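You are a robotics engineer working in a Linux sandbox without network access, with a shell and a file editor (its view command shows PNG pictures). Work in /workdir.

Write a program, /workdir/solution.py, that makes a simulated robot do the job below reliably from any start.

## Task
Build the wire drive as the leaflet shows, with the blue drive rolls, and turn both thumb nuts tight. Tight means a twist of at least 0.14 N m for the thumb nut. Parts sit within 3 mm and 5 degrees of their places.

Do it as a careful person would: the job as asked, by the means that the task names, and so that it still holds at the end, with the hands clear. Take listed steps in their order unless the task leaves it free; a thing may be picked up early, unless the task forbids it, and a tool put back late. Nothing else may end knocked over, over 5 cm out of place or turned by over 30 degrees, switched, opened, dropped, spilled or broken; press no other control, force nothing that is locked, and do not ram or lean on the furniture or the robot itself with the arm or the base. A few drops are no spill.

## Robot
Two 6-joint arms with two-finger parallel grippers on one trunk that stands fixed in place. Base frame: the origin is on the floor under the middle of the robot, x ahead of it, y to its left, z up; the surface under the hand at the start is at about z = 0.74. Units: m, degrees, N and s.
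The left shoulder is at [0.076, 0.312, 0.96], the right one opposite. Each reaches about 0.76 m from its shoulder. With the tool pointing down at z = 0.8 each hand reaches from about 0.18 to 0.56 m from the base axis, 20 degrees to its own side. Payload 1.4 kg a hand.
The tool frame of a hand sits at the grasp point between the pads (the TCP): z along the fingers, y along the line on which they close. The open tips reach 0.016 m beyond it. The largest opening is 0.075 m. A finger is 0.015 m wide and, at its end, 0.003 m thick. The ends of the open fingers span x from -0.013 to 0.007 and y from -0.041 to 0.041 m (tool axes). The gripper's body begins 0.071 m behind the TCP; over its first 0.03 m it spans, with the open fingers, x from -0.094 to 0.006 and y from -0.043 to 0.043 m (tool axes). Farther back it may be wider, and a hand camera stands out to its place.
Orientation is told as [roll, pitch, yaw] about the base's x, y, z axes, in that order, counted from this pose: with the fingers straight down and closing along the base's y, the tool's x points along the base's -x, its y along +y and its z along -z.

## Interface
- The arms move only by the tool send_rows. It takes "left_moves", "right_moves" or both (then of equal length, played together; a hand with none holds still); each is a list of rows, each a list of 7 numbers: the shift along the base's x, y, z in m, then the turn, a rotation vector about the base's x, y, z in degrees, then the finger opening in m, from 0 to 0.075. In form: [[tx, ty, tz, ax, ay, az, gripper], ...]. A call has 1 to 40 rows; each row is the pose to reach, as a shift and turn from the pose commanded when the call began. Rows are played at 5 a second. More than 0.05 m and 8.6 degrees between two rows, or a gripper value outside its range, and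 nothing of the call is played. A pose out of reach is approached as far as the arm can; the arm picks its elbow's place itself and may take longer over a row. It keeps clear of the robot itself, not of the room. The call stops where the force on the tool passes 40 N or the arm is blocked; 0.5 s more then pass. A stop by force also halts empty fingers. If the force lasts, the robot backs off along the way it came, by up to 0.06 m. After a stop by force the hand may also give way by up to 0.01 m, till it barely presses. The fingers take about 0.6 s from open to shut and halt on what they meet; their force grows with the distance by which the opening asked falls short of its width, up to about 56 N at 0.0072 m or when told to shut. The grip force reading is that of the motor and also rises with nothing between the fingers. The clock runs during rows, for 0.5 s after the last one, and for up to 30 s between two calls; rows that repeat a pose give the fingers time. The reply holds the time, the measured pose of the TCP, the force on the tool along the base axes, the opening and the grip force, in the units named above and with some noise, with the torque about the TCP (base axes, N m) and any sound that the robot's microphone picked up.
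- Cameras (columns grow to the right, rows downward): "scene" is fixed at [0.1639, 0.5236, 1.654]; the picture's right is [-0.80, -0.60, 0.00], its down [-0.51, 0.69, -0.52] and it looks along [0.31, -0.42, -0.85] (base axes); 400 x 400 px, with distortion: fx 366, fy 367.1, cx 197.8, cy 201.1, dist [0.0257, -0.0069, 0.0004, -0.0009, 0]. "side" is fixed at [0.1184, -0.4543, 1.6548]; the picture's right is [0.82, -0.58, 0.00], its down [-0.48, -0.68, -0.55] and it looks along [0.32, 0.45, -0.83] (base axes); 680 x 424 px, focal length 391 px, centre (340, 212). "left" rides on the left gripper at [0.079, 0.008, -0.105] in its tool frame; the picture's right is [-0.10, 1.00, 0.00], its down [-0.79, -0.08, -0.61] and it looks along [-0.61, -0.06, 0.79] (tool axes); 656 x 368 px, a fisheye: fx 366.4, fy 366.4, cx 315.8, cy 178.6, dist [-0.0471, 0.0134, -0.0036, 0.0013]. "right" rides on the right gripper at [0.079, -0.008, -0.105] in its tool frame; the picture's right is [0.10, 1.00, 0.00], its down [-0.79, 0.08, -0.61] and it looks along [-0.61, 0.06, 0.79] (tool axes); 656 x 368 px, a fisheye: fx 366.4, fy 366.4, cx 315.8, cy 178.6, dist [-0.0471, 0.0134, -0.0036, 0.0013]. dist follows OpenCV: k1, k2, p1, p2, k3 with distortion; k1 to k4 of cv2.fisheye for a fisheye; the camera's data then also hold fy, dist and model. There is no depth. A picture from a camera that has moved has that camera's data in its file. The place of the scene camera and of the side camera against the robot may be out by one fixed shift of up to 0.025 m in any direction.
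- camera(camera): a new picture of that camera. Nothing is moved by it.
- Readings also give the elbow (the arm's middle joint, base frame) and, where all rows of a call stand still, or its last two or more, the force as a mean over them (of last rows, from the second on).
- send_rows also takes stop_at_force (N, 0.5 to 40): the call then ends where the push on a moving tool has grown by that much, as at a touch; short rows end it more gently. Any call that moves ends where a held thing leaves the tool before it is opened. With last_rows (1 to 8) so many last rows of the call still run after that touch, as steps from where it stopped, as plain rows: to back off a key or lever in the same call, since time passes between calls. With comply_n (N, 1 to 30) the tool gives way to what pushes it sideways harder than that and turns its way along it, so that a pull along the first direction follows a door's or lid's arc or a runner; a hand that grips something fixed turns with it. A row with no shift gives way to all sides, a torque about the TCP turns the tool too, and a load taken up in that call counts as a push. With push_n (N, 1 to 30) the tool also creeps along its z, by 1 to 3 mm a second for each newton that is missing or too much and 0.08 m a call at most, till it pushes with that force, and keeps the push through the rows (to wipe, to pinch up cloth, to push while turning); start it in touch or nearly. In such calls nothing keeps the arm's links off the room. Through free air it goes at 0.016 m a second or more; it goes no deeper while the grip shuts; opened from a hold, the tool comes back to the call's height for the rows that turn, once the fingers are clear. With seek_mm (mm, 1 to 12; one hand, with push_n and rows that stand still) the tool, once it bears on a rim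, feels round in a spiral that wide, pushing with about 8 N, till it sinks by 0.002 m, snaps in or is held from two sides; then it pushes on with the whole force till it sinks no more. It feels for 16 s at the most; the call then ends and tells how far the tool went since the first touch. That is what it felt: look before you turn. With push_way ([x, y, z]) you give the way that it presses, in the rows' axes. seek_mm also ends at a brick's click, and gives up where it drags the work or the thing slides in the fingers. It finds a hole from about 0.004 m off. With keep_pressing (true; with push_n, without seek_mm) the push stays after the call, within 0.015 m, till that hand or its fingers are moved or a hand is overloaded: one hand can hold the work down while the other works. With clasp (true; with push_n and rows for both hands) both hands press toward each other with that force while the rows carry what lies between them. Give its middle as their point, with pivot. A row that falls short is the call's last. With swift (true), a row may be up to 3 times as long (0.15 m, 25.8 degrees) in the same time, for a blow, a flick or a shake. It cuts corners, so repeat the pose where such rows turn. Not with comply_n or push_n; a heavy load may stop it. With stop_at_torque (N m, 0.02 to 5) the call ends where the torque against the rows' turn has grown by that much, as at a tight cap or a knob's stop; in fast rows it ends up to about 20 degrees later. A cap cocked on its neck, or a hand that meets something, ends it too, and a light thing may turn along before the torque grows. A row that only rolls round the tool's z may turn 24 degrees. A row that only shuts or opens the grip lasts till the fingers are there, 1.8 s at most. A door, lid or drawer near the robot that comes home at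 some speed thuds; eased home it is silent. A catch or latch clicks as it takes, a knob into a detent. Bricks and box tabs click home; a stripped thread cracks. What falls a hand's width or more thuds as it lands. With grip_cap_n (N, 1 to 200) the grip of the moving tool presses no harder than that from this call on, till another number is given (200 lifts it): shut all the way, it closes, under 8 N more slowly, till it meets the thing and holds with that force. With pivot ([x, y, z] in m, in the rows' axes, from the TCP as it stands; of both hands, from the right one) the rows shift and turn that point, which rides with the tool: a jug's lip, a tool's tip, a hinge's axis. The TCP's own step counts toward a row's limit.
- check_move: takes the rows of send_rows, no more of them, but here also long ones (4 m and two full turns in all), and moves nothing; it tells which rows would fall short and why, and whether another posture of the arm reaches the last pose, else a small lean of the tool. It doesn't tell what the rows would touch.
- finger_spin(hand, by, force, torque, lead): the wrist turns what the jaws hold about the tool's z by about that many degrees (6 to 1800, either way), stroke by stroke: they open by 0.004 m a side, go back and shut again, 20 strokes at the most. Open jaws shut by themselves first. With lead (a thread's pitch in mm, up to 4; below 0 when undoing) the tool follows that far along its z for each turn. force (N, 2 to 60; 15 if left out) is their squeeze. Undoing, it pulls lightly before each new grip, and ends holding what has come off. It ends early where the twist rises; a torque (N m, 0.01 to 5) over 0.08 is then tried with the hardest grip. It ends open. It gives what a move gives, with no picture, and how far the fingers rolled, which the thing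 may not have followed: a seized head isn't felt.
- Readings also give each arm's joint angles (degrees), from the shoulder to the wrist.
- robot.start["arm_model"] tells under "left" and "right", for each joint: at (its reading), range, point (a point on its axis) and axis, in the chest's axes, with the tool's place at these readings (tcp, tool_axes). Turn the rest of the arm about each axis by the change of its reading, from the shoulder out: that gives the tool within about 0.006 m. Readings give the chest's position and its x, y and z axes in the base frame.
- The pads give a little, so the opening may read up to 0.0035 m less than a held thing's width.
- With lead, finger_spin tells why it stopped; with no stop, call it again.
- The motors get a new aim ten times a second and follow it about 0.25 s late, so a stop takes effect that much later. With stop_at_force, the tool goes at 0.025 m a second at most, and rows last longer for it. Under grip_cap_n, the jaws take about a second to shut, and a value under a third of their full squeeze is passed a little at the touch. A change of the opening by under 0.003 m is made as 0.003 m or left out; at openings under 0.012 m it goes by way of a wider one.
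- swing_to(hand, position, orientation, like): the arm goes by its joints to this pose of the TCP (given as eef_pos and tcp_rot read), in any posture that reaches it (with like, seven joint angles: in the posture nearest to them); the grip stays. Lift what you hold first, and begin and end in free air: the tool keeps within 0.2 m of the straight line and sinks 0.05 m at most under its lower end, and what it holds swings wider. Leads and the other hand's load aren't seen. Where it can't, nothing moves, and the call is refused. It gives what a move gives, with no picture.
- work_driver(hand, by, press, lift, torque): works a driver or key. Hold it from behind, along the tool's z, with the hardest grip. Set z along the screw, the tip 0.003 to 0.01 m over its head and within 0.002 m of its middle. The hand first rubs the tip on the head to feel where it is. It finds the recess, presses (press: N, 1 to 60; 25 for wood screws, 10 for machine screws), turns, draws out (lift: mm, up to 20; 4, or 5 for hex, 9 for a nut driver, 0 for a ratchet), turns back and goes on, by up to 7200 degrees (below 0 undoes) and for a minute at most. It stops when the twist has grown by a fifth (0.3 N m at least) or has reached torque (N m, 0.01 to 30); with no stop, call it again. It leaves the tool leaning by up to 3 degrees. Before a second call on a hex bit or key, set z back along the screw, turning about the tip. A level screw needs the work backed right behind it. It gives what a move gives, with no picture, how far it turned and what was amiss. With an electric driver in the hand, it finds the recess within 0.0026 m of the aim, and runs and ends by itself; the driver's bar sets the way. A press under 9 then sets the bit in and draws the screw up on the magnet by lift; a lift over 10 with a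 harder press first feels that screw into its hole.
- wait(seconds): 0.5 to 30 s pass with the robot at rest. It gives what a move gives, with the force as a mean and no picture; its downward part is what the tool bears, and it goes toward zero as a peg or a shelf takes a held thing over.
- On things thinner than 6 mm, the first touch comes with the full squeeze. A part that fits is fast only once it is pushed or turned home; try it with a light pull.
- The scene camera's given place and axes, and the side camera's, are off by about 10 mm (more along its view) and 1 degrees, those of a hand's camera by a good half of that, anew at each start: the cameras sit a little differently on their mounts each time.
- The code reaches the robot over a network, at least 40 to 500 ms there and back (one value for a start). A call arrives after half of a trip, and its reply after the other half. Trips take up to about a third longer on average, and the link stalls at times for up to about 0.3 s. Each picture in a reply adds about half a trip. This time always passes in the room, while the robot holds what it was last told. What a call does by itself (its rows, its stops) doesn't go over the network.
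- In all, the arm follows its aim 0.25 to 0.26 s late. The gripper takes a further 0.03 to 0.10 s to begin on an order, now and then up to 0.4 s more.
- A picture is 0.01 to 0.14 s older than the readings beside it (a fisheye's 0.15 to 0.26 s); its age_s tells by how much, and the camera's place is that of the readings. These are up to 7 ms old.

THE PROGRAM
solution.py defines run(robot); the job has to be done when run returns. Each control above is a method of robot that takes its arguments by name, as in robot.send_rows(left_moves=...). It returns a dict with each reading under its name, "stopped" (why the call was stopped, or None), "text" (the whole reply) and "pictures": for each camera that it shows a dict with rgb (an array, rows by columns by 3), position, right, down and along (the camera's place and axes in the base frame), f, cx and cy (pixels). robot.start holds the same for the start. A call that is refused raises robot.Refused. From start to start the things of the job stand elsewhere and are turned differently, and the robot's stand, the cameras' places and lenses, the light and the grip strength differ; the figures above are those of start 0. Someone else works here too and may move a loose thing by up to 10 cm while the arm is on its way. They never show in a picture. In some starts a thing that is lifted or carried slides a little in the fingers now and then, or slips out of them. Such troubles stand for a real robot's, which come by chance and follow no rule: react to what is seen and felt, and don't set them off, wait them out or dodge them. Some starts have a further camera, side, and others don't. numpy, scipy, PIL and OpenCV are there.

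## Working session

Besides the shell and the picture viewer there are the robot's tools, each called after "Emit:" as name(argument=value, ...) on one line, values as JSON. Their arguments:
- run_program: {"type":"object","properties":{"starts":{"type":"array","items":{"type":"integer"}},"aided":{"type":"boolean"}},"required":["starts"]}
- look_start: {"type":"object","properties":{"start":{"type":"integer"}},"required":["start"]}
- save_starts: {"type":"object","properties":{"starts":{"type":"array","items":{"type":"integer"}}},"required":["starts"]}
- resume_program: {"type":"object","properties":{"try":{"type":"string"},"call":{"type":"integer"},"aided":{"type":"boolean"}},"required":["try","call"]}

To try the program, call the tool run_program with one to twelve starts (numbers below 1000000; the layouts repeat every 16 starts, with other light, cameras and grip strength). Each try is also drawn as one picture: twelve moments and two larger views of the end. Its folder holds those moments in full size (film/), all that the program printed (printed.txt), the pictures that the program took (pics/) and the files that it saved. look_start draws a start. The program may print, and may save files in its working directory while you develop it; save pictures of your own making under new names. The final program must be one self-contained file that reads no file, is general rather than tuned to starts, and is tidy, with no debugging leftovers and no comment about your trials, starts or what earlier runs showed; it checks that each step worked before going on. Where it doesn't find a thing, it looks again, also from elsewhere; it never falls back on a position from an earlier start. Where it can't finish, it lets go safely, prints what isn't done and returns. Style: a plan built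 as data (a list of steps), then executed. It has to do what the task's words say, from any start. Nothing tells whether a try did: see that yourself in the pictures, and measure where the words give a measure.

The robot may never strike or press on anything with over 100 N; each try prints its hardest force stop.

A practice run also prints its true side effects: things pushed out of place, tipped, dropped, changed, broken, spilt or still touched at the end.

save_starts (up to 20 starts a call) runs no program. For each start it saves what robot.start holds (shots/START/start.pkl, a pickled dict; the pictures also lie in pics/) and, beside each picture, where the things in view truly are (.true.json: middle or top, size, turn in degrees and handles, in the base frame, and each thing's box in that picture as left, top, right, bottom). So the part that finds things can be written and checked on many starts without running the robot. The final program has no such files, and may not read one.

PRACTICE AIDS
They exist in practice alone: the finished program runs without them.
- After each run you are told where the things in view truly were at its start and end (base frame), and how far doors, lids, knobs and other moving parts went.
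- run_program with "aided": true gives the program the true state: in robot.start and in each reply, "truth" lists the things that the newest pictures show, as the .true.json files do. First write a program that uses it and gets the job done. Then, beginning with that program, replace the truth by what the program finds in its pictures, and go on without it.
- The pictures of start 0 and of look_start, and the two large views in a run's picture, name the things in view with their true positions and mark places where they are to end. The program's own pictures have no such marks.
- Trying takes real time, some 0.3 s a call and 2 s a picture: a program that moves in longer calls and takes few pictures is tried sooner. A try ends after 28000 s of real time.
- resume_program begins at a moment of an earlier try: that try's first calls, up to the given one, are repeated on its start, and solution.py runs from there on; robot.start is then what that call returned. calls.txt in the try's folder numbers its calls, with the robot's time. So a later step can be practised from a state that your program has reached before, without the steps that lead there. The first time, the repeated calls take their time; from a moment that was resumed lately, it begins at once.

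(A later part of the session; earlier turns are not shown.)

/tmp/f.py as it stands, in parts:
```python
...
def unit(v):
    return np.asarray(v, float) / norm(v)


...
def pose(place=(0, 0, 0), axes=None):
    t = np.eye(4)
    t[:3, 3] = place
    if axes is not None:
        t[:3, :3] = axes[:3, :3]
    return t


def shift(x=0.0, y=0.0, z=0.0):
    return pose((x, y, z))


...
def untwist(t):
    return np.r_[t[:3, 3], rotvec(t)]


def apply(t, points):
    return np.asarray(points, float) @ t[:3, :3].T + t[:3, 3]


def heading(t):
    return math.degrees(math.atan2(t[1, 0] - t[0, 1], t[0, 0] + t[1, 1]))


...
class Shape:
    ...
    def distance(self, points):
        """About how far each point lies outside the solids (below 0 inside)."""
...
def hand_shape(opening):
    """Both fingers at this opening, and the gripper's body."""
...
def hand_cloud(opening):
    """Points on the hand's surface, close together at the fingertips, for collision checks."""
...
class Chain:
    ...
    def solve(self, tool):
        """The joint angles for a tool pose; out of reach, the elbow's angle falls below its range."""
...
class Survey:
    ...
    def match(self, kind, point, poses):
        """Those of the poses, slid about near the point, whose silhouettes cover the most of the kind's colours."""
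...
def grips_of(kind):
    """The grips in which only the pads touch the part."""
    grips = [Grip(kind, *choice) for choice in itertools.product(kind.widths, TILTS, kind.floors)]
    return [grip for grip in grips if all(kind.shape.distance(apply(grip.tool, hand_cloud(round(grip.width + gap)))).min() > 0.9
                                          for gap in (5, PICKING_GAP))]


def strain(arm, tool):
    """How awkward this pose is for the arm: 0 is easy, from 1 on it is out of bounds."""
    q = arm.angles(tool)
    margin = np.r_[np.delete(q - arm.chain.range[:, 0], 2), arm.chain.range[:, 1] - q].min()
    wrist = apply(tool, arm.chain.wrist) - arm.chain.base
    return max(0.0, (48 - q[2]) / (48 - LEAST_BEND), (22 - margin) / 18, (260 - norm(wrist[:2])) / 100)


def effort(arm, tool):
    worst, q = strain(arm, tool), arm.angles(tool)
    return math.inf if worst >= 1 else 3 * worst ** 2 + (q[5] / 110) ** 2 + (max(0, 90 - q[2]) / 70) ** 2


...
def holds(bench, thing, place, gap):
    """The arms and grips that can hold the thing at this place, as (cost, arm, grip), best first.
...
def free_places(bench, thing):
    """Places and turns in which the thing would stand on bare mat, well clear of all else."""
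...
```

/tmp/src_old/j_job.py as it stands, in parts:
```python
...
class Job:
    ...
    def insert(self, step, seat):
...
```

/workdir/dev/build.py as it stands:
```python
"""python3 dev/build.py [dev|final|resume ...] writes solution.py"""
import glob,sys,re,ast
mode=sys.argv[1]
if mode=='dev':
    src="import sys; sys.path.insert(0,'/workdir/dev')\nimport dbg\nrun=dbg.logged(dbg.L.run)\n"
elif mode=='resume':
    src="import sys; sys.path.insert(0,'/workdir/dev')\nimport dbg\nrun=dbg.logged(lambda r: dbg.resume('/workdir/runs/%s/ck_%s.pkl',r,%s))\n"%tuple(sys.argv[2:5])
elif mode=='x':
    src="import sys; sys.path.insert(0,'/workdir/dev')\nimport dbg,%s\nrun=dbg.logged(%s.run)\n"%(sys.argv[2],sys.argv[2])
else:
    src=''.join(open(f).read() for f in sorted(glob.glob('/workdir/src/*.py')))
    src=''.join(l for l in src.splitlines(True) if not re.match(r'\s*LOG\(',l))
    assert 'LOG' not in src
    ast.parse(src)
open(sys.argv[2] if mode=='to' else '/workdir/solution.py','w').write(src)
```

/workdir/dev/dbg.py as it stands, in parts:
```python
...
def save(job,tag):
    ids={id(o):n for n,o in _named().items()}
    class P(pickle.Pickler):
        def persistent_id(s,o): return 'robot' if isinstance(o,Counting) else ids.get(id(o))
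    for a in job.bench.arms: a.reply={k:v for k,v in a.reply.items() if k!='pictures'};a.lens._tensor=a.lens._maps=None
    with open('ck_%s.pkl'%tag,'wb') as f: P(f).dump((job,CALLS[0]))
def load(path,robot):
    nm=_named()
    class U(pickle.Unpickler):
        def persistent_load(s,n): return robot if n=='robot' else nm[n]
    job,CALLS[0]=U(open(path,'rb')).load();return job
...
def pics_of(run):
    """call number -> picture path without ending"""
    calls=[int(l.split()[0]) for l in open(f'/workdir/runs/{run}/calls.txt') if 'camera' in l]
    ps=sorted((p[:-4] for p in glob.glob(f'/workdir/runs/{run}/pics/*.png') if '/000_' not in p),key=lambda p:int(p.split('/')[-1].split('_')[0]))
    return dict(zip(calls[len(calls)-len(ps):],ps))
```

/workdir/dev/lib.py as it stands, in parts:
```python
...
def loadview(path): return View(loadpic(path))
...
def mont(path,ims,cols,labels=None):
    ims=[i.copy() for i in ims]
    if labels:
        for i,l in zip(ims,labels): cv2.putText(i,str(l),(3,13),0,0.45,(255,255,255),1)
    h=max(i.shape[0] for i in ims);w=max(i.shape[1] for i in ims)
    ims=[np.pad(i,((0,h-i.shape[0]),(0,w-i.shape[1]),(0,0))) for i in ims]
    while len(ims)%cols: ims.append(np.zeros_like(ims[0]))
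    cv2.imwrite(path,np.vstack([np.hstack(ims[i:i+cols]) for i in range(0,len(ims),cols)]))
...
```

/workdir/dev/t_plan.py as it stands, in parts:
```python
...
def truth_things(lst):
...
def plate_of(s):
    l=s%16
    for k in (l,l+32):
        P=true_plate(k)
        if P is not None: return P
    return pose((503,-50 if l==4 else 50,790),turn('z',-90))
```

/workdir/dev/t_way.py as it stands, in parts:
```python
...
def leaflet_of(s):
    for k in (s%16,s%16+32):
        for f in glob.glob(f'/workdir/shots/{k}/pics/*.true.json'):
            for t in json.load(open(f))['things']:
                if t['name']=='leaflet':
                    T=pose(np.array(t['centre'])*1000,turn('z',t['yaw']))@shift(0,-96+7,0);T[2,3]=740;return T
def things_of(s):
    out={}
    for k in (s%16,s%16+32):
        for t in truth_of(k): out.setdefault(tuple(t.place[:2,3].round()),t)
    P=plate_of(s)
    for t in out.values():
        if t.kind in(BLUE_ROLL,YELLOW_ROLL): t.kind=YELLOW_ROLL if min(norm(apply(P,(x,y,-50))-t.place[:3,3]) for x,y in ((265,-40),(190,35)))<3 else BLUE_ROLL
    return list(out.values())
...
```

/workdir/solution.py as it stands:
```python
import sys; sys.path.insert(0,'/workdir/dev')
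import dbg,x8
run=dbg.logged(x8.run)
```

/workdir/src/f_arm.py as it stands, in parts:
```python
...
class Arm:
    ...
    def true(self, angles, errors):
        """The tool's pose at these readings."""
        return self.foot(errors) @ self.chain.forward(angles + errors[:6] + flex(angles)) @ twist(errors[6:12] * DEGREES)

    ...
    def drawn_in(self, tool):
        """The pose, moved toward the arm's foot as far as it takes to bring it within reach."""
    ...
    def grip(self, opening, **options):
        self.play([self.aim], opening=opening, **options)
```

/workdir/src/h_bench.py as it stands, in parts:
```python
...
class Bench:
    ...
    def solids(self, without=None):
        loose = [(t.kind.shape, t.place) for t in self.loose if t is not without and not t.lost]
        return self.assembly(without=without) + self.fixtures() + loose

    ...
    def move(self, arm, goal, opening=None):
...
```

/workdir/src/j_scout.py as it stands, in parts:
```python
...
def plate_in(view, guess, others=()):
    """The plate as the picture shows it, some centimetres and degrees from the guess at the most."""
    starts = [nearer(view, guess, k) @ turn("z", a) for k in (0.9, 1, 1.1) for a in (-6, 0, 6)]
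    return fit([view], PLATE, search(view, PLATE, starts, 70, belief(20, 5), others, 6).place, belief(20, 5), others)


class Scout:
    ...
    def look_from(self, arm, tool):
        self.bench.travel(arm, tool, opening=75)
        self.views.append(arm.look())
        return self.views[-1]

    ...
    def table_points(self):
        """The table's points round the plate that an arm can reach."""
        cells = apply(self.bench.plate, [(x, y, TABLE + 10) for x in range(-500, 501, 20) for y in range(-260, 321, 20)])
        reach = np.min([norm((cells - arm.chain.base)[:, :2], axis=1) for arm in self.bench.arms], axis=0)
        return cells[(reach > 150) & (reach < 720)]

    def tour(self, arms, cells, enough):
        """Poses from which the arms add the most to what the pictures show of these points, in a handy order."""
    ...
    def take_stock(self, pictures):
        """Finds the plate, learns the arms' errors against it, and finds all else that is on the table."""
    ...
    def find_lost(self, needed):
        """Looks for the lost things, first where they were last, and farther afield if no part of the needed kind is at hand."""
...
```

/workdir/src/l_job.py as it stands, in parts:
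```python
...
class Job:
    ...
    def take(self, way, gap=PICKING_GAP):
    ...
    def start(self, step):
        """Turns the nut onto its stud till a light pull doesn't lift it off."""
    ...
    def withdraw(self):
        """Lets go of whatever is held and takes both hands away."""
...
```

```bash
cd /workdir; cat > dev/t_p3.py <<'EOF'
from dbg import *
run,k=sys.argv[1],int(sys.argv[2]);J=load(f'/workdir/runs/{run}/ck_{k}.pkl',None);B=J.bench;st=PLAN[k+1]
print('true leaflet',leaflet_of(int(run.split('start')[1]))[:3,3],heading(leaflet_of(int(run.split('start')[1]))))
for t in B.loose:
  if t.kind is st.kind:
    for a in B.arms:
        for g in grips_of(t.kind):
            T=t.place@g.tool
            if strain(a,T)<1:
                pts=apply(T,hand_cloud(round(g.width+14)));d=[(s.distance(apply(inv(p),pts)),s) for s,p in B.solids(t)];m=min(d,key=lambda x:x[0].min())
                print(a.side,g.tilt,g.closing,g.floor,round(strain(a,T),2),round(m[0].min(),1),'leaflet' if m[1] is LEAFLET else 'plate' if m[1] is PLATE else 'other',hand_cloud(round(g.width+14))[m[0].argmin()].round(),'table',round(pts[:,2].min()-740))
EOF
python3 dev/t_p3.py 039_start103 11; python3 - <<'EOF'
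import cv2
im=cv2.imread('/workdir/runs/039_start103/film.png');print(im.shape)
EOF
ls runs/039_start103/film
```

```text
(1000, 1280, 3)
00_0s.png
01_45s.png
02_78s.png
03_132s.png
04_171s.png
05_248s.png
06_316s.png
07_449s.png
08_556s.png
09_776s.png
10_911s.png
11_1019s.pngTraceback (most recent call last):
  File "/workdir/dev/t_p3.py", line 3, in <module>
    print('true leaflet',leaflet_of(int(run.split('start')[1]))[:3,3],heading(leaflet_of(int(run.split('start')[1]))))
                         ~~~~~~~~~~~~~~~~~~~~~~~~~~~~~~~~~~~~~~^^^^^^
TypeError: 'NoneType' object is not subscriptable
```

```bash
cd /workdir; sed -i '3d' dev/t_p3.py; python3 dev/t_p3.py 039_start103 11; python3 - <<'EOF'
import cv2,numpy as np
a=cv2.imread('/workdir/runs/039_start103/film.png');cv2.imwrite('/workdir/v/a.png',a[520:])
EOF
```

```text
left 40 90 30.0 0.34 -2.9 other [ 95. -24. -89.] table 29
left 40 90 33.5 0.35 0.6 other [ 95. -24. -89.] table 32
left 46 90 30.0 0.0 -1.5 plate [ 95. -24. -89.] table 29
left 46 90 33.5 0.0 -5.0 plate [ 95. -24. -89.] table 32
left 52 90 30.0 0.0 -4.6 plate [  95.  -24. -121.] table 26
left 52 90 33.5 0.0 -1.1 plate [  95.  -24. -121.] table 29
```

View /workdir/v/a.png

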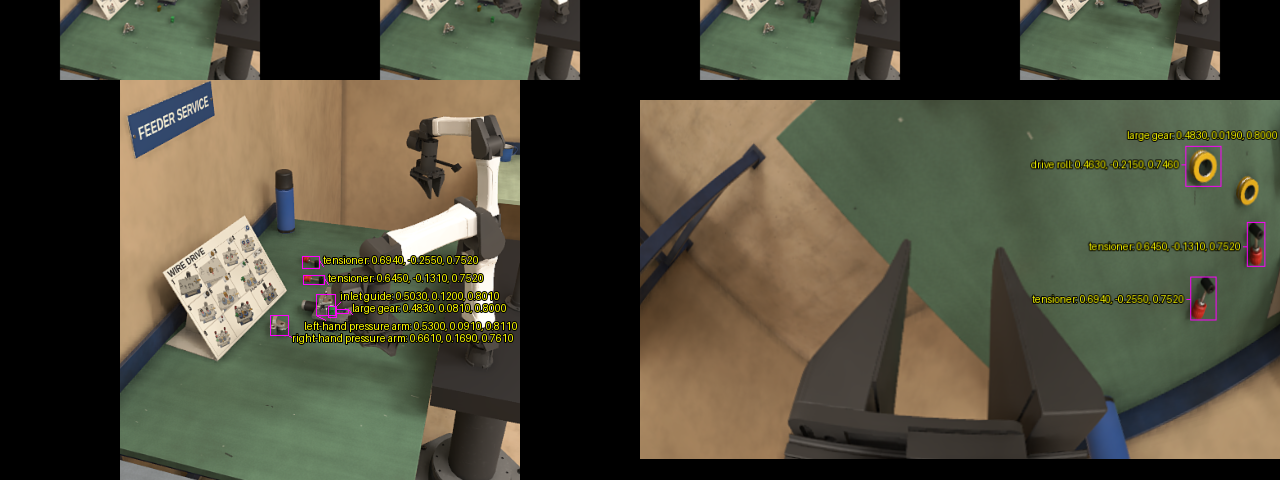

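```bash
cd /workdir; cat > dev/t_lay.py <<'EOF'
from t_way import *
import collections
D=collections.defaultdict(list)
for s in range(16):
    P=plate_of(s);print(s,P[:2,3].round(),round(heading(P)),len(things_of(s)),end=' | ')
    for t in things_of(s):
        T=inv(P)@t.place;c=apply(T,t.kind.shape.centre);D[t.kind.name].append((s,round(c[0]),round(c[1]),round(heading(T))))
print()
for k,v in D.items(): print(k,' '.join('%d,%d/%d'%x[1:] for x in v))
EOF
cd dev; python3 t_lay.py; grep "found right pressure" ../runs/039_start103/out.txt
```

```text
0 [503.  50.] -90 14 | 1 [503.  50.] -90 14 | 2 [503.  50.] -90 15 | 3 [503.  50.] -90 14 | 4 [503. -50.] -90 14 | 5 [503.  50.] -90 15 | 6 [503.  50.] -90 14 | 7 [503.  50.] -90 15 | 8 [ 392. -320.] -135 15 | 9 [503.  50.] -90 15 | 10 [503.  50.] -90 14 | 11 [503.  50.] -90 15 | 12 [503.  50.] -90 15 | 13 [503.  50.] -90 15 | 14 [503.  50.] -90 15 | 15 [503.  50.] -90 14 | 
small gear -209,-11/19 -60,-150/15 -128,-59/8 -160,15/-23 -170,-73/-16 -110,-162/32 -168,57/-31 -57,-164/-17 -161,-80/-23 -78,-146/-10 -179,-19/-19 -128,38/-36 -105,76/16 -50,-155/25 -64,-137/5 -171,4/-30
large gear -195,-121/-4 -277,-115/5 -112,-10/28 -221,-170/11 -250,-132/-4 -320,-88/9 -115,-141/12 -231,-65/12 -108,-163/28 -306,-76/19 -232,-16/-3 -370,-9/-29 -134,-90/0 -280,-137/-9 -165,-130/13 -324,-41/3 -151,-145/22 -285,-20/17 -224,-95/7 -360,-66/8 -141,-133/-2 -340,-9/36 -112,-116/-2 -332,-68/18 -237,-100/9 -318,-53/21 -216,-111/-26 -355,-18/3 -114,-36/27 -267,-138/-4 -237,-92/22 -326,-22/-17
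blue drive roll 114,-121/2 334,42/-7 105,54/-15 365,28/-15 203,-52/1 371,91/30 207,-102/6 345,39/19 188,-95/13 352,41/11 184,-39/-5 386,49/2 86,-116/7 355,60/-12 178,-127/-33 388,30/6 112,-102/14 334,88/-2 191,-36/-24 263,-98/-7 198,-38/10 366,16/-21 67,-103/-28 335,51/-5 95,-93/32 353,37/33 132,-110/31 353,46/-11 197,-83/1 335,39/15 73,-112/-20 380,55/-27
left pressure arm -353,99/-10 -338,40/20 -324,44/-2 -364,149/-2 -371,48/29 -369,87/4 -359,138/-5 -374,127/4 -320,58/1 -367,76/7 -322,156/-13 -371,40/-26 -209,188/6 -334,87/35 -347,48/1 -358,83/8
tensioner 166,141/28 256,144/-34 177,117/5 277,139/-8 107,120/20 247,185/-35 75,130/-16 280,132/-27 205,133/-7 203,251/6 115,68/-15 265,175/4 117,45/31 261,125/21 181,140/-1 304,190/-25 128,65/-18 212,152/-25 114,63/22 339,44/19 90,85/8 216,130/11 94,93/34 313,133/0 141,-3/-3 171,109/7 115,68/9 267,249/-9 118,114/12 304,121/-23 190,161/-6 322,159/-20
right pressure arm -114,96/-19 -202,96/-26 -92,122/-34 -222,167/34 -181,84/-4 -235,102/1 -105,134/26 -119,158/11 -203,99/-2 -246,136/-34 -151,160/11 -204,113/-2 -206,96/21 -187,103/-29 -172,152/7 -143,85/8
middle guide -126,-44/-9 -170,26/15 -186,44/15 -122,-52/34 -117,-42/-33 -147,8/-13 -188,3/-2 -150,22/-16 -123,44/4 -157,69/-28 -134,3/-34 -123,93/-22 -124,-19/-29 -95,-87/13 -165,68/-7 -101,-84/-21
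inlet guide -232,-61/-24 -186,-13/-6 -230,-43/-25 -290,11/-9 -252,22/-7 -116,65/38 -131,3/22 -227,-83/0 -173,-22/20 -144,-85/-37 -245,-83/30 -183,-101/26 -246,-14/-29 -254,-25/7 -269,-20/-26 -109,-7/2
thumb nut 146,-51/26 340,-95/-20 208,-38/6 343,-45/0 230,119/10 383,-73/2 239,37/6 271,-114/-22 300,123/-26 281,-146/-30 189,139/18 313,-110/20 292,21/21 215,-102/-21 244,14/-26 330,-166/-31 158,-31/-30 325,-87/-4 176,171/18 333,-132/-20 141,-21/17 212,-141/-39 278,19/-25 253,-89/-2 305,100/35 269,13/-16 188,118/13 299,-165/13 261,19/-33 318,-43/-24 143,137/17 353,-52/-21
yellow drive roll 265,-40/0 265,-40/0 265,-40/0 190,35/0 265,-40/0 265,-40/0 265,-40/0 190,35/0 265,-40/0 265,-40/0 190,35/0 265,-40/0 190,35/0 265,-40/0 190,35/0 265,-40/0 265,-40/0 190,35/0 265,-40/0 190,35/0 265,-40/0 190,35/0 265,-40/0 190,35/0 265,-40/0
[40 84s] found right pressure arm 0.45 [670.43 189.49 738.62] -78.80
```

```bash
cd /workdir; python3 - <<'EOF'
import json,glob
for t in json.load(open('shots/3/pics/000_scene.true.json'))['things'][:30]:
    if t['name'] in('tensioner','middle wire guide','leaflet','left-hand pressure arm'): print(t)
EOF
cat > dev/x9.py <<'EOF'
"""drop experiments: how do the parts come to rest"""
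from dbg import *
import dbg,random
def run(robot):
    J=L.Job(robot);B=J.bench;rng=random.Random(dbg.START[0]);J.scout.take_stock(robot.start['pictures']);J.scout.find_lost(None)
    name={v:k for k,v in NAMES.items()}
    class Hack:
        at=None
        def __getattr__(s,n): return getattr(robot,n)
        def send_rows(s,**k):
            if s.at is not None:
                for rows in k.values():
                    for r in rows[s.at[0]:]: r[6]=s.at[1]/1000
            return robot.send_rows(**k)
    H=Hack()
    for a in B.arms: a.robot=H
    out=[]
    for th in [t for k in (MIDDLE_GUIDE,INLET_GUIDE,TENSIONER,LEFT_ARM,RIGHT_ARM,NUT,SMALL_GEAR,LARGE_GEAR) for t in B.loose if t.kind is k and not t.lost]:
        for rep in range(3 if th.kind in (MIDDLE_GUIDE,INLET_GUIDE,TENSIONER) else 2):
            try:
                o=holds(B,th,th.place,PICKING_GAP)
                if not o: break
                J.take(Way(*o[0],th,th.place))
            except Trouble as t: print('TROUBLE',t);break
            arm=J.arm;h=rng.uniform(60,125);start=arm.aim
            pl=sorted(free_places(B,th),key=lambda p:norm((p-th.place)[:2,3])+100*effort(arm,pose(p[:3,3]-th.place[:3,3])@start))[0]
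            d=(pl-th.place)[:3,3]*(1,1,0);d=d+unit(d+1e-3)*40
            up=arm.drawn_in(shift(z=h)@start);end=arm.drawn_in(pose(d)@up)
            n=len(arm.way(up,up,up,end,step=24));H.at=(n-1,J.load.grip.width+rng.uniform(1,4))
            try: arm.go(up,up,up,end,step=24)
            except Trouble as t: print('TROUBLE',t)
            H.at=None;at=arm.tool[:3,3];arm.load=None;arm.asked=75
            arm.go(arm.drawn_in(pose(-d*0.8)@arm.aim),opening=75);robot.wait(seconds=1)
            ts=robot.camera(camera=arm.side)['truth']+robot.camera(camera='scene')['truth']
            others=[t.middle for t in B.loose if t.kind is th.kind]
            ts=[t for t in ts if t['name']==name[th.kind] and all(norm(np.array(t['centre'][:2])*1000-m[:2])>14 for m in others)]
            if not ts: print('DROP',th.kind.name,round(h),'not seen');break
            t=min(ts,key=lambda t:norm(np.array(t['centre'])*1000-at))
            print('DROP',th.kind.name,'h',round(h),'off',(np.array(t['centre'])*1000-at)[:2].round(),{k:v for k,v in t.items() if k not in('box','name')})
            th.place=truth_things([t])[0].place;B.loose.append(th)
            if t.get('tilt',0)>10: th.place[2,3]=740;break
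    for a in B.arms: B.move(a,a.home)
    save(J,'drop')
    print('TRUTH',json.dumps(robot.camera(camera='scene')['truth']))
    for arm,tool in J.scout.tour(B.arms,J.scout.table_points(),0.02): J.scout.look_from(arm,tool)
    pickle.dump([(v.arm.side,v.angles,v.frame,v.tool) for v in J.scout.views],open('tour.pkl','wb'))
    J.withdraw()
EOF
python3 dev/build.py x x9
```

```text
{'name': 'left-hand pressure arm', 'centre': [0.652, 0.414, 0.761], 'size': [0.076, 0.056, 0.042], 'yaw': -92.0, 'tilt': 0, 'foot_top_z': [0.74, 0.782], 'box': [328, 158, 352, 181]}
{'name': 'tensioner', 'centre': [0.635, -0.025, 0.752], 'size': [0.023, 0.075, 0.024], 'yaw': -106.0, 'tilt': 0, 'foot_top_z': [0.74, 0.764], 'box': [255, 254, 285, 282]}
{'name': 'tensioner', 'centre': [0.636, -0.231, 0.752], 'size': [0.023, 0.075, 0.024], 'yaw': -117.0, 'tilt': 0, 'foot_top_z': [0.74, 0.764], 'box': [210, 322, 240, 362]}
{'name': 'middle wire guide', 'centre': [0.451, 0.172, 0.757], 'size': [0.024, 0.014, 0.034], 'yaw': -56.0, 'tilt': 0, 'foot_top_z': [0.74, 0.774], 'box': [233, 182, 239, 190]}
```

Emit:
run_program(starts=[109,101], aided=true)

```text
start 109: the program ran to its end; ended at 574 s after 263 calls; force stops 0; side effects: none; picture: runs/044_start109/film.png
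truly, at the start (base frame, m): small gear middle [0.348, 0.1, 0.749], turned -65.0 degrees; large gear middle [0.392, 0.266, 0.75], turned -116.0 degrees; drive roll middle [0.393, -0.082, 0.746], turned -59.0 degrees; left-hand pressure arm middle [0.59, 0.384, 0.761], turned -55.0 degrees; tensioner middle [0.573, -0.065, 0.752], turned -81.0 degrees; large gear middle [0.485, 0.405, 0.75], turned -87.0 degrees; drive roll middle [0.549, -0.303, 0.746], turned -101.0 degrees; right-hand pressure arm middle [0.606, 0.237, 0.761], turned -119.0 degrees; tensioner middle [0.754, -0.217, 0.752], turned -99.0 degrees; middle wire guide middle [0.416, 0.145, 0.757], turned -77.0 degrees; inlet guide middle [0.478, 0.304, 0.757], turned -83.0 degrees; thumb nut middle [0.621, -0.138, 0.747], turned -77.0 degrees; thumb nut middle [0.338, -0.249, 0.747], turned -77.0 degrees; drive roll middle [0.463, -0.215, 0.746], turned -90.0 degrees; drive roll middle [0.538, -0.14, 0.746], turned -90.0 degrees
truly, at the end (base frame, m): small gear middle [0.342, 0.078, 0.749], turned -65.0 degrees; large gear middle [0.383, 0.268, 0.75], turned -116.0 degrees; drive roll middle [0.393, -0.082, 0.746], turned -59.0 degrees; left-hand pressure arm middle [0.303, 0.223, 0.761], turned -53.0 degrees; tensioner middle [0.573, -0.065, 0.752], turned -81.0 degrees; large gear middle [0.535, 0.357, 0.75], turned -86.0 degrees; drive roll middle [0.549, -0.303, 0.746], turned -101.0 degrees; right-hand pressure arm middle [0.573, 0.235, 0.761], turned -129.0 degrees; tensioner middle [0.644, -0.235, 0.751], turned -15.0 degrees; middle wire guide middle [0.388, 0.135, 0.747], turned -78.0 degrees; inlet guide middle [0.467, 0.305, 0.757], turned -86.0 degrees; thumb nut middle [0.621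, -0.138, 0.747], turned -77.0 degrees; thumb nut middle [0.347, -0.201, 0.747], turned -78.0 degrees; drive roll middle [0.463, -0.215, 0.746], turned -90.0 degrees

start 101: the program ran to its end; ended at 684 s after 318 calls; force stops 0; side effects: none; picture: runs/044_start101/film.png
truly, at the start (base frame, m): small gear middle [0.341, 0.16, 0.749], turned -58.0 degrees; large gear middle [0.487, 0.282, 0.75], turned -93.0 degrees; drive roll middle [0.464, -0.134, 0.746], turned -95.0 degrees; left-hand pressure arm middle [0.59, 0.419, 0.761], turned -86.0 degrees; tensioner middle [0.573, -0.065, 0.752], turned -105.0 degrees; large gear middle [0.494, 0.42, 0.75], turned -119.0 degrees; drive roll middle [0.552, -0.336, 0.746], turned -88.0 degrees; right-hand pressure arm middle [0.605, 0.285, 0.761], turned -89.0 degrees; tensioner middle [0.68, -0.215, 0.752], turned -86.0 degrees; middle wire guide middle [0.511, 0.197, 0.757], turned -103.0 degrees; inlet guide middle [0.568, 0.166, 0.757], turned -52.0 degrees; thumb nut middle [0.642, -0.139, 0.747], turned -72.0 degrees; thumb nut middle [0.393, -0.263, 0.747], turned -70.0 degrees; drive roll middle [0.463, -0.215, 0.746], turned -90.0 degrees; drive roll middle [0.538, -0.14, 0.746], turned -90.0 degrees
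truly, at the end (base frame, m): small gear middle [0.339, 0.158, 0.749], turned -58.0 degrees; large gear middle [0.526, 0.238, 0.75], turned -89.0 degrees; drive roll middle [0.464, -0.134, 0.746], turned -95.0 degrees; left-hand pressure arm middle [0.415, 0.377, 0.761], turned -86.0 degrees; tensioner middle [0.44, -0.088, 0.752], turned -107.0 degrees; large gear middle [0.533, 0.36, 0.75], turned -119.0 degrees; drive roll middle [0.552, -0.336, 0.746], turned -88.0 degrees; right-hand pressure arm middle [0.375, 0.252, 0.761], turned -90.0 degrees; tensioner middle [0.672, -0.219, 0.752], turned -83.0 degrees; middle wire guide middle [0.397, 0.185, 0.757], turned -105.0 degrees; inlet guide middle [0.583, 0.197, 0.757], turned -52.0 degrees; thumb nut middle [0.63, -0.134, 0.747], turned -72.0 degrees; thumb nut middle [0.378, -0.253, 0.747], turned -70.0 degrees; drive roll middle [0.463, -0.215, 0.746], turned -90.0 degrees
```

```bash
cd /workdir; for r in runs/044*; do echo == $r; grep -E "calibrate right|STOCK|DROP|TROUBLE|Error|File|!!" $r/out.txt | cut -c1-260; done
```

```text
== runs/044_start101
[24 67s] calibrate right 0.58 [-9.97 10.2  -1.36  0.04 -0.61  1.53]
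[26 72s] calibrate right 0.61 [ 2.41  1.75 -1.31 -0.1   0.3  -0.29]
[28 77s] calibrate right 0.59 [-1.12  0.82  1.33 -0.07  0.48 -0.15]
[30 82s] calibrate right 0.58 [ 0.79 -0.04  0.13  0.24 -0.08 -0.15]
[32 87s] calibrate right 0.58 [ 0.17  1.4   3.76  0.54 -0.05  0.22]
[40 104s] STOCK 19 views; plate [495.15  46.33 790.65] -90.17 leaflet [659.81 101.14 739.97] -88.06 bare 135 lost [] res [0.3  0.43 0.54 0.13 0.11 0.11]
DROP middle guide h 98 off [70.  9.] {'centre': [0.446, 0.194, 0.757], 'size': [0.024, 0.014, 0.034], 'yaw': -103.0, 'tilt': 0, 'foot_top_z': [0.74, 0.774]}
   !! 59 send_rows None ['heard: thud']
DROP middle guide h 123 off [59. 15.] {'centre': [0.436, 0.196, 0.757], 'size': [0.024, 0.014, 0.034], 'yaw': -104.0, 'tilt': 0, 'foot_top_z': [0.74, 0.774]}
DROP middle guide h 90 off [20. 10.] {'centre': [0.397, 0.185, 0.757], 'size': [0.024, 0.014, 0.034], 'yaw': -105.0, 'tilt': 0, 'foot_top_z': [0.74, 0.774]}
DROP inlet guide h 74 off [-23. -44.] {'centre': [0.575, 0.176, 0.757], 'size': [0.043, 0.016, 0.034], 'yaw': -52.0, 'tilt': 0, 'foot_top_z': [0.74, 0.774]}
DROP inlet guide h 79 off [-15. -43.] {'centre': [0.574, 0.18, 0.757], 'size': [0.043, 0.016, 0.034], 'yaw': -53.0, 'tilt': 0, 'foot_top_z': [0.74, 0.774]}
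DROP inlet guide h 74 off [ -7. -26.] {'centre': [0.583, 0.197, 0.757], 'size': [0.043, 0.016, 0.034], 'yaw': -52.0, 'tilt': 0, 'foot_top_z': [0.74, 0.774]}
DROP tensioner h 65 off [96.  6.] {'centre': [0.458, -0.084, 0.752], 'size': [0.023, 0.075, 0.024], 'yaw': -105.0, 'tilt': 0, 'foot_top_z': [0.74, 0.764]}
DROP tensioner h 66 off [ 93. -10.] {'centre': [0.45, -0.084, 0.752], 'size': [0.023, 0.075, 0.024], 'yaw': -106.0, 'tilt': 0, 'foot_top_z': [0.74, 0.764]}
DROP tensioner h 84 off [82. -8.] {'centre': [0.44, -0.088, 0.752], 'size': [0.023, 0.075, 0.024], 'yaw': -107.0, 'tilt': 0, 'foot_top_z': [0.74, 0.764]}
DROP tensioner h 81 off [71. 47.] {'centre': [0.675, -0.216, 0.752], 'size': [0.023, 0.075, 0.024], 'yaw': -85.0, 'tilt': 0, 'foot_top_z': [0.74, 0.764]}
DROP tensioner h 86 off [61. 50.] {'centre': [0.674, -0.217, 0.752], 'size': [0.023, 0.075, 0.024], 'yaw': -84.0, 'tilt': 0, 'foot_top_z': [0.74, 0.764]}
DROP tensioner h 88 off [59. 49.] {'centre': [0.672, -0.219, 0.752], 'size': [0.023, 0.075, 0.024], 'yaw': -83.0, 'tilt': 0, 'foot_top_z': [0.74, 0.764]}
DROP left pressure arm h 67 off [53. 18.] {'centre': [0.421, 0.378, 0.761], 'size': [0.076, 0.056, 0.042], 'yaw': -86.0, 'tilt': 0, 'foot_top_z': [0.74, 0.782]}
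   !! 204 send_rows None ['heard: thud']
DROP left pressure arm h 104 off [48. 15.] {'centre': [0.415, 0.377, 0.761], 'size': [0.076, 0.056, 0.042], 'yaw': -86.0, 'tilt': 0, 'foot_top_z': [0.74, 0.782]}
   !! 214 send_rows None ['heard: thud']
DROP right pressure arm h 117 off [51. 13.] {'centre': [0.379, 0.252, 0.761], 'size': [0.076, 0.056, 0.042], 'yaw': -90.0, 'tilt': 0, 'foot_top_z': [0.74, 0.782]}
DROP right pressure arm h 85 off [48. 11.] {'centre': [0.375, 0.252, 0.761], 'size': [0.076, 0.056, 0.042], 'yaw': -90.0, 'tilt': 0, 'foot_top_z': [0.74, 0.782]}
DROP thumb nut h 86 off [ 57. -20.] {'centre': [0.631, -0.138, 0.747], 'size': [0.026, 0.026, 0.015], 'yaw': -72.0, 'tilt': 0, 'foot_top_z': [0.74, 0.755]}
DROP thumb nut h 60 off [ 47. -25.] {'centre': [0.63, -0.134, 0.747], 'size': [0.026, 0.026, 0.015], 'yaw': -72.0, 'tilt': 0, 'foot_top_z': [0.74, 0.755]}
   !! 255 send_rows None ['heard: thud']
DROP thumb nut h 95 off [ 28. -36.] {'centre': [0.38, -0.257, 0.747], 'size': [0.026, 0.026, 0.015], 'yaw': -70.0, 'tilt': 0, 'foot_top_z': [0.74, 0.755]}
DROP thumb nut h 61 off [ -9. -35.] {'centre': [0.378, -0.253, 0.747], 'size': [0.026, 0.026, 0.015], 'yaw': -70.0, 'tilt': 0, 'foot_top_z': [0.74, 0.755]}
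DROP small gear h 61 off [ 1. 50.] {'centre': [0.338, 0.157, 0.749], 'size': [0.025, 0.025, 0.018], 'yaw': -58.0, 'tilt': 0, 'foot_top_z': [0.74, 0.758]}
DROP small gear h 70 off [-18.  44.] {'centre': [0.339, 0.158, 0.749], 'size': [0.025, 0.025, 0.018], 'yaw': -58.0, 'tilt': 0, 'foot_top_z': [0.74, 0.758]}
DROP large gear h 72 off [-27.  51.] {'centre': [0.531, 0.365, 0.75], 'size': [0.04, 0.04, 0.02], 'yaw': -119.0, 'tilt': 0, 'foot_top_z': [0.74, 0.76]}
DROP large gear h 70 off [-25.  47.] {'centre': [0.533, 0.36, 0.75], 'size': [0.04, 0.04, 0.02], 'yaw': -119.0, 'tilt': 0, 'foot_top_z': [0.74, 0.76]}
TROUBLE something has been moved
  File "/workdir/dev/dbg.py", line 65, in run
  File "/workdir/dev/x9.py", line 43, in run
  File "/workdir/dev/dbg.py", line 56, in save
AttributeError: Can't get local object 'run.<locals>.Hack'
== runs/044_start109
[28 73s] calibrate right 0.57 [ 21.41  -1.73 -12.77  -4.08  -1.9   -4.28]
[30 78s] calibrate right 0.64 [ 12.19 -28.95 -31.99  -6.92  -2.25  -0.32]
[32 83s] calibrate right 0.58 [-14.9   18.1   19.22   0.32   2.81   2.1 ]
[34 88s] calibrate right 0.59 [ 12.63   7.2  -32.87  -6.27  -2.19   2.02]
[36 92s] calibrate right 0.61 [  8.09   7.74 -10.48  -2.92  -2.01   0.04]
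[42 108s] STOCK 20 views; plate [499.37  44.87 790.61] -90.30 leaflet [763.36  33.25 739.58] -86.64 bare 163 lost ['small gear', 'yellow drive roll', 'thumb nut', 'tensioner', 'tensioner'] res [ 4.44  7.82 10.67  2.37  0.86  0.24]
   !! 57 send_rows stopped in row 7 (left hand): the held thing left the tool; the commanded pose is now the measured one []
TROUBLE the left arm stopped short: stopped in row 7 (left hand): the held thing left the tool; the commanded pose is now the measured one
DROP middle guide h 78 off [-23.  -5.] {'centre': [0.388, 0.135, 0.747], 'size': [0.024, 0.014, 0.034], 'yaw': -78.0, 'tilt': 90, 'foot_top_z': [0.74, 0.754]}
DROP inlet guide h 96 off [ 50. -18.] {'centre': [0.475, 0.304, 0.757], 'size': [0.043, 0.016, 0.034], 'yaw': -84.0, 'tilt': 0, 'foot_top_z': [0.74, 0.774]}
   !! 79 send_rows None ['heard: thud']
DROP inlet guide h 93 off [ 47. -17.] {'centre': [0.472, 0.305, 0.757], 'size': [0.043, 0.016, 0.034], 'yaw': -85.0, 'tilt': 0, 'foot_top_z': [0.74, 0.774]}
DROP inlet guide h 97 off [ 41. -19.] {'centre': [0.467, 0.305, 0.757], 'size': [0.043, 0.016, 0.034], 'yaw': -86.0, 'tilt': 0, 'foot_top_z': [0.74, 0.774]}
TROUBLE the tensioner needs another grip
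   !! 104 send_rows None ['heard: thud']
DROP tensioner h 111 off [ 72. -35.] {'centre': [0.749, -0.218, 0.752], 'size': [0.023, 0.075, 0.024], 'yaw': -101.0, 'tilt': 0, 'foot_top_z': [0.74, 0.764]}
DROP tensioner h 78 off [ 52. -50.] {'centre': [0.742, -0.221, 0.752], 'size': [0.023, 0.075, 0.024], 'yaw': -107.0, 'tilt': 0, 'foot_top_z': [0.74, 0.764]}
DROP tensioner h 71 off [  6. -52.] {'centre': [0.644, -0.235, 0.751], 'size': [0.023, 0.075, 0.024], 'yaw': -15.0, 'tilt': 90, 'foot_top_z': [0.736, 0.765]}
   !! 143 send_rows None ['heard: thud']
DROP left pressure arm h 117 off [67. 37.] {'centre': [0.308, 0.202, 0.761], 'size': [0.076, 0.056, 0.042], 'yaw': -51.0, 'tilt': 0, 'foot_top_z': [0.74, 0.782]}
   !! 153 send_rows stopped in row 6 (left hand): the held thing left the tool; the commanded pose is now the measured one []
TROUBLE the left arm stopped short: stopped in row 6 (left hand): the held thing left the tool; the commanded pose is now the measured one
DROP left pressure arm h 94 off [-15.  17.] {'centre': [0.303, 0.223, 0.761], 'size': [0.076, 0.056, 0.042], 'yaw': -53.0, 'tilt': 0, 'foot_top_z': [0.74, 0.782]}
DROP right pressure arm h 71 off [ 11. -20.] {'centre': [0.596, 0.233, 0.761], 'size': [0.076, 0.056, 0.042], 'yaw': -130.0, 'tilt': 0, 'foot_top_z': [0.74, 0.782]}
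   !! 173 send_rows None ['heard: thud']
DROP right pressure arm h 107 off [21. 19.] {'centre': [0.573, 0.235, 0.761], 'size': [0.076, 0.056, 0.042], 'yaw': -129.0, 'tilt': 0, 'foot_top_z': [0.74, 0.782]}
DROP thumb nut h 69 off [ -2. -55.] {'centre': [0.338, -0.228, 0.747], 'size': [0.026, 0.026, 0.015], 'yaw': -78.0, 'tilt': 0, 'foot_top_z': [0.74, 0.755]}
   !! 194 send_rows None ['heard: thud']
DROP thumb nut h 124 off [ -1. -25.] {'centre': [0.347, -0.201, 0.747], 'size': [0.026, 0.026, 0.015], 'yaw': -78.0, 'tilt': 0, 'foot_top_z': [0.74, 0.755]}
TROUBLE something has been moved
   !! 207 send_rows None ['heard: thud']
DROP small gear h 103 off [13. 62.] {'centre': [0.344, 0.088, 0.749], 'size': [0.025, 0.025, 0.018], 'yaw': -65.0, 'tilt': 0, 'foot_top_z': [0.74, 0.758]}
   !! 217 send_rows None ['heard: thud']
DROP small gear h 88 off [ 8. 50.] {'centre': [0.342, 0.078, 0.749], 'size': [0.025, 0.025, 0.018], 'yaw': -65.0, 'tilt': 0, 'foot_top_z': [0.74, 0.758]}
DROP large gear h 63 off [ 47. -10.] {'centre': [0.389, 0.267, 0.75], 'size': [0.04, 0.04, 0.02], 'yaw': -116.0, 'tilt': 0, 'foot_top_z': [0.74, 0.76]}
DROP large gear h 86 off [ 40. -12.] {'centre': [0.383, 0.268, 0.75], 'size': [0.04, 0.04, 0.02], 'yaw': -116.0, 'tilt': 0, 'foot_top_z': [0.74, 0.76]}
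DROP large gear h 91 off [-36.  44.] {'centre': [0.532, 0.362, 0.75], 'size': [0.04, 0.04, 0.02], 'yaw': -86.0, 'tilt': 0, 'foot_top_z': [0.74, 0.76]}
   !! 257 send_rows None ['heard: thud']
DROP large gear h 119 off [-30.  44.] {'centre': [0.535, 0.357, 0.75], 'size': [0.04, 0.04, 0.02], 'yaw': -86.0, 'tilt': 0, 'foot_top_z': [0.74, 0.76]}
  File "/workdir/dev/dbg.py", line 65, in run
  File "/workdir/dev/x9.py", line 43, in run
  File "/workdir/dev/dbg.py", line 56, in save
AttributeError: Can't get local object 'run.<locals>.Hack'
```

```bash
cd /workdir; cat > dev/t_c11.py <<'EOF'
import sys;sys.path.insert(0,'dev')
import dbg
from t_plan import *
J=dbg.load('runs/039_start109/ck_0.pkl',None);a=J.bench.arms[1];P=plate_of(109);G=a.lens.frame
for f in sorted(glob.glob(f'runs/{sys.argv[1]}/pics/*_right.json'))[:int(sys.argv[2])]:
    v=loadview(f[:-5]);read=v.given@inv(G);q=a.chain.solve(read);v.tool=read;v.frame=v.tool@a.mount;v.covers=[(hand_shape(75),read)]
    r=plate_in(v,P)
    T=P@inv(r.place)@v.tool
    if r.score>0.38: print(f[-14:-5],q.round(1),round(r.score,2),round(r.length),untwist(T@inv(read))[3:]*57.3,(T-read)[:3,3],json.load(open(f)).get('age_s'))
EOF
python3 dev/t_c11.py 044_start109 30; sed -n 26,38p runs/044_start109/calls.txt | tr '\n' ';'
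```

```text
000_right [30.8 15.2 85.2 80.7 90.3 30.4] 0.52 1005 [ 2.06 -3.71  4.2 ] [-2.23  8.72  0.43] 0.25
037_right [38.1 31.8 76.2 51.5 89.8  0.3] 0.57 2044 [ 1.12 -4.11  3.82] [-3.26  8.72  6.03] 0.25
043_right [ 38.4  16.1 117.3  13.6  92.8   5.5] 0.58 1768 [-1.56 -2.04  3.69] [-17.96  -4.    -5.39] 0.255
045_right [ 59.2  33.8  83.2  43.3 128.8  65.1] 0.59 1886 [ 0.51 -1.16  3.13] [-14.21  11.16   4.52] 0.26
048_right [ 55.6  54.5  40.6  76.6 121.3  78.2] 0.61 2151 [ 1.08 -1.16  3.74] [-15.69  13.49   0.72] 0.257
056_right [ -3.5   4.4 109.5  69.9  91.4 -67.4] 0.66 430 [-1.54 -5.64  2.69] [-1.76 15.16  5.01] 0.245
067_right [ 31.3   3.6 110.1  70.5  90.5 -68.6] 0.57 1441 [ 2.29 -4.12  3.86] [ 0.32 15.48  1.62] 0.241
120_right [23.9 66.5 41.3 58.3 94.7 17.6] 0.58 2362 [ 0.19 -4.1   3.8 ] [-6.12  2.47  4.07] 0.255
209_right [ 10.2  20.6 124.   30.2  91.1  -0.6] 0.66 284 [ 0.01 -4.55  4.09] [3.84 2.05 3.97] 0.246
211_right [ 11.2  27.5 126.4  21.4  90.7  -0.2] 0.63 164 [ 2.45 -3.2  10.14] [ 38.05 -18.16  -5.36] 0.255
217_right [ 14.   18.1 120.   37.9  91.6   3. ] 0.68 217 [ 2.52 -3.45  6.92] [19.86 -2.94 -7.06] 0.246
220_right [ 13.8  22.5 122.1  30.2  91.4   5. ] 0.65 300 [ 0.35 -4.55  4.76] [4.34 2.9  3.6 ] 0.241
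222_right [ 14.2  28.  125.5  21.4  91.1   5.7] 0.69 216 [ 1.03 -3.7   6.5 ] [14.24 -3.24  2.59] 0.256
26 68.0 s send_rows;27 72.8 s send_rows;28 72.9 s camera;29 78.0 s send_rows;30 78.1 s camera;31 83.3 s send_rows;32 83.4 s camera;33 88.0 s send_rows;34 88.1 s camera;35 92.0 s send_rows;36 92.0 s camera;37 98.5 s send_rows;38 98.6 s camera;
```

```bash
cd /workdir; cat > dev/t_cu.py <<'EOF'
from dbg import *
import re
ims=[];lab=[]
for run in sys.argv[2:]:
    P=pics_of(run)
    for l in open(f'/workdir/runs/{run}/out.txt'):
        m=re.match(r'\[(\d+) .*\] spot (.*) (30|16) ',l)
        if m and m[2] in sys.argv[1].split(',') and m[3]=='30':
            im=cv2.imread(P[int(m[1])]+'.png')[::-1,::-1]
            ims.append(cv2.resize(np.clip(im[130:330,240:440]*(110./np.median(im[...,1])),0,255).astype('uint8'),None,fx=1.6,fy=1.6,interpolation=cv2.INTER_CUBIC));lab.append(run[4:]+' '+m[1])
mont('/workdir/v/a.png',ims[:18],6,lab)
EOF
cd dev; python3 t_cu.py "middle guide,tensioner" 039_start101 039_start104 039_start102 039_start100
```

```text
(no output)
```

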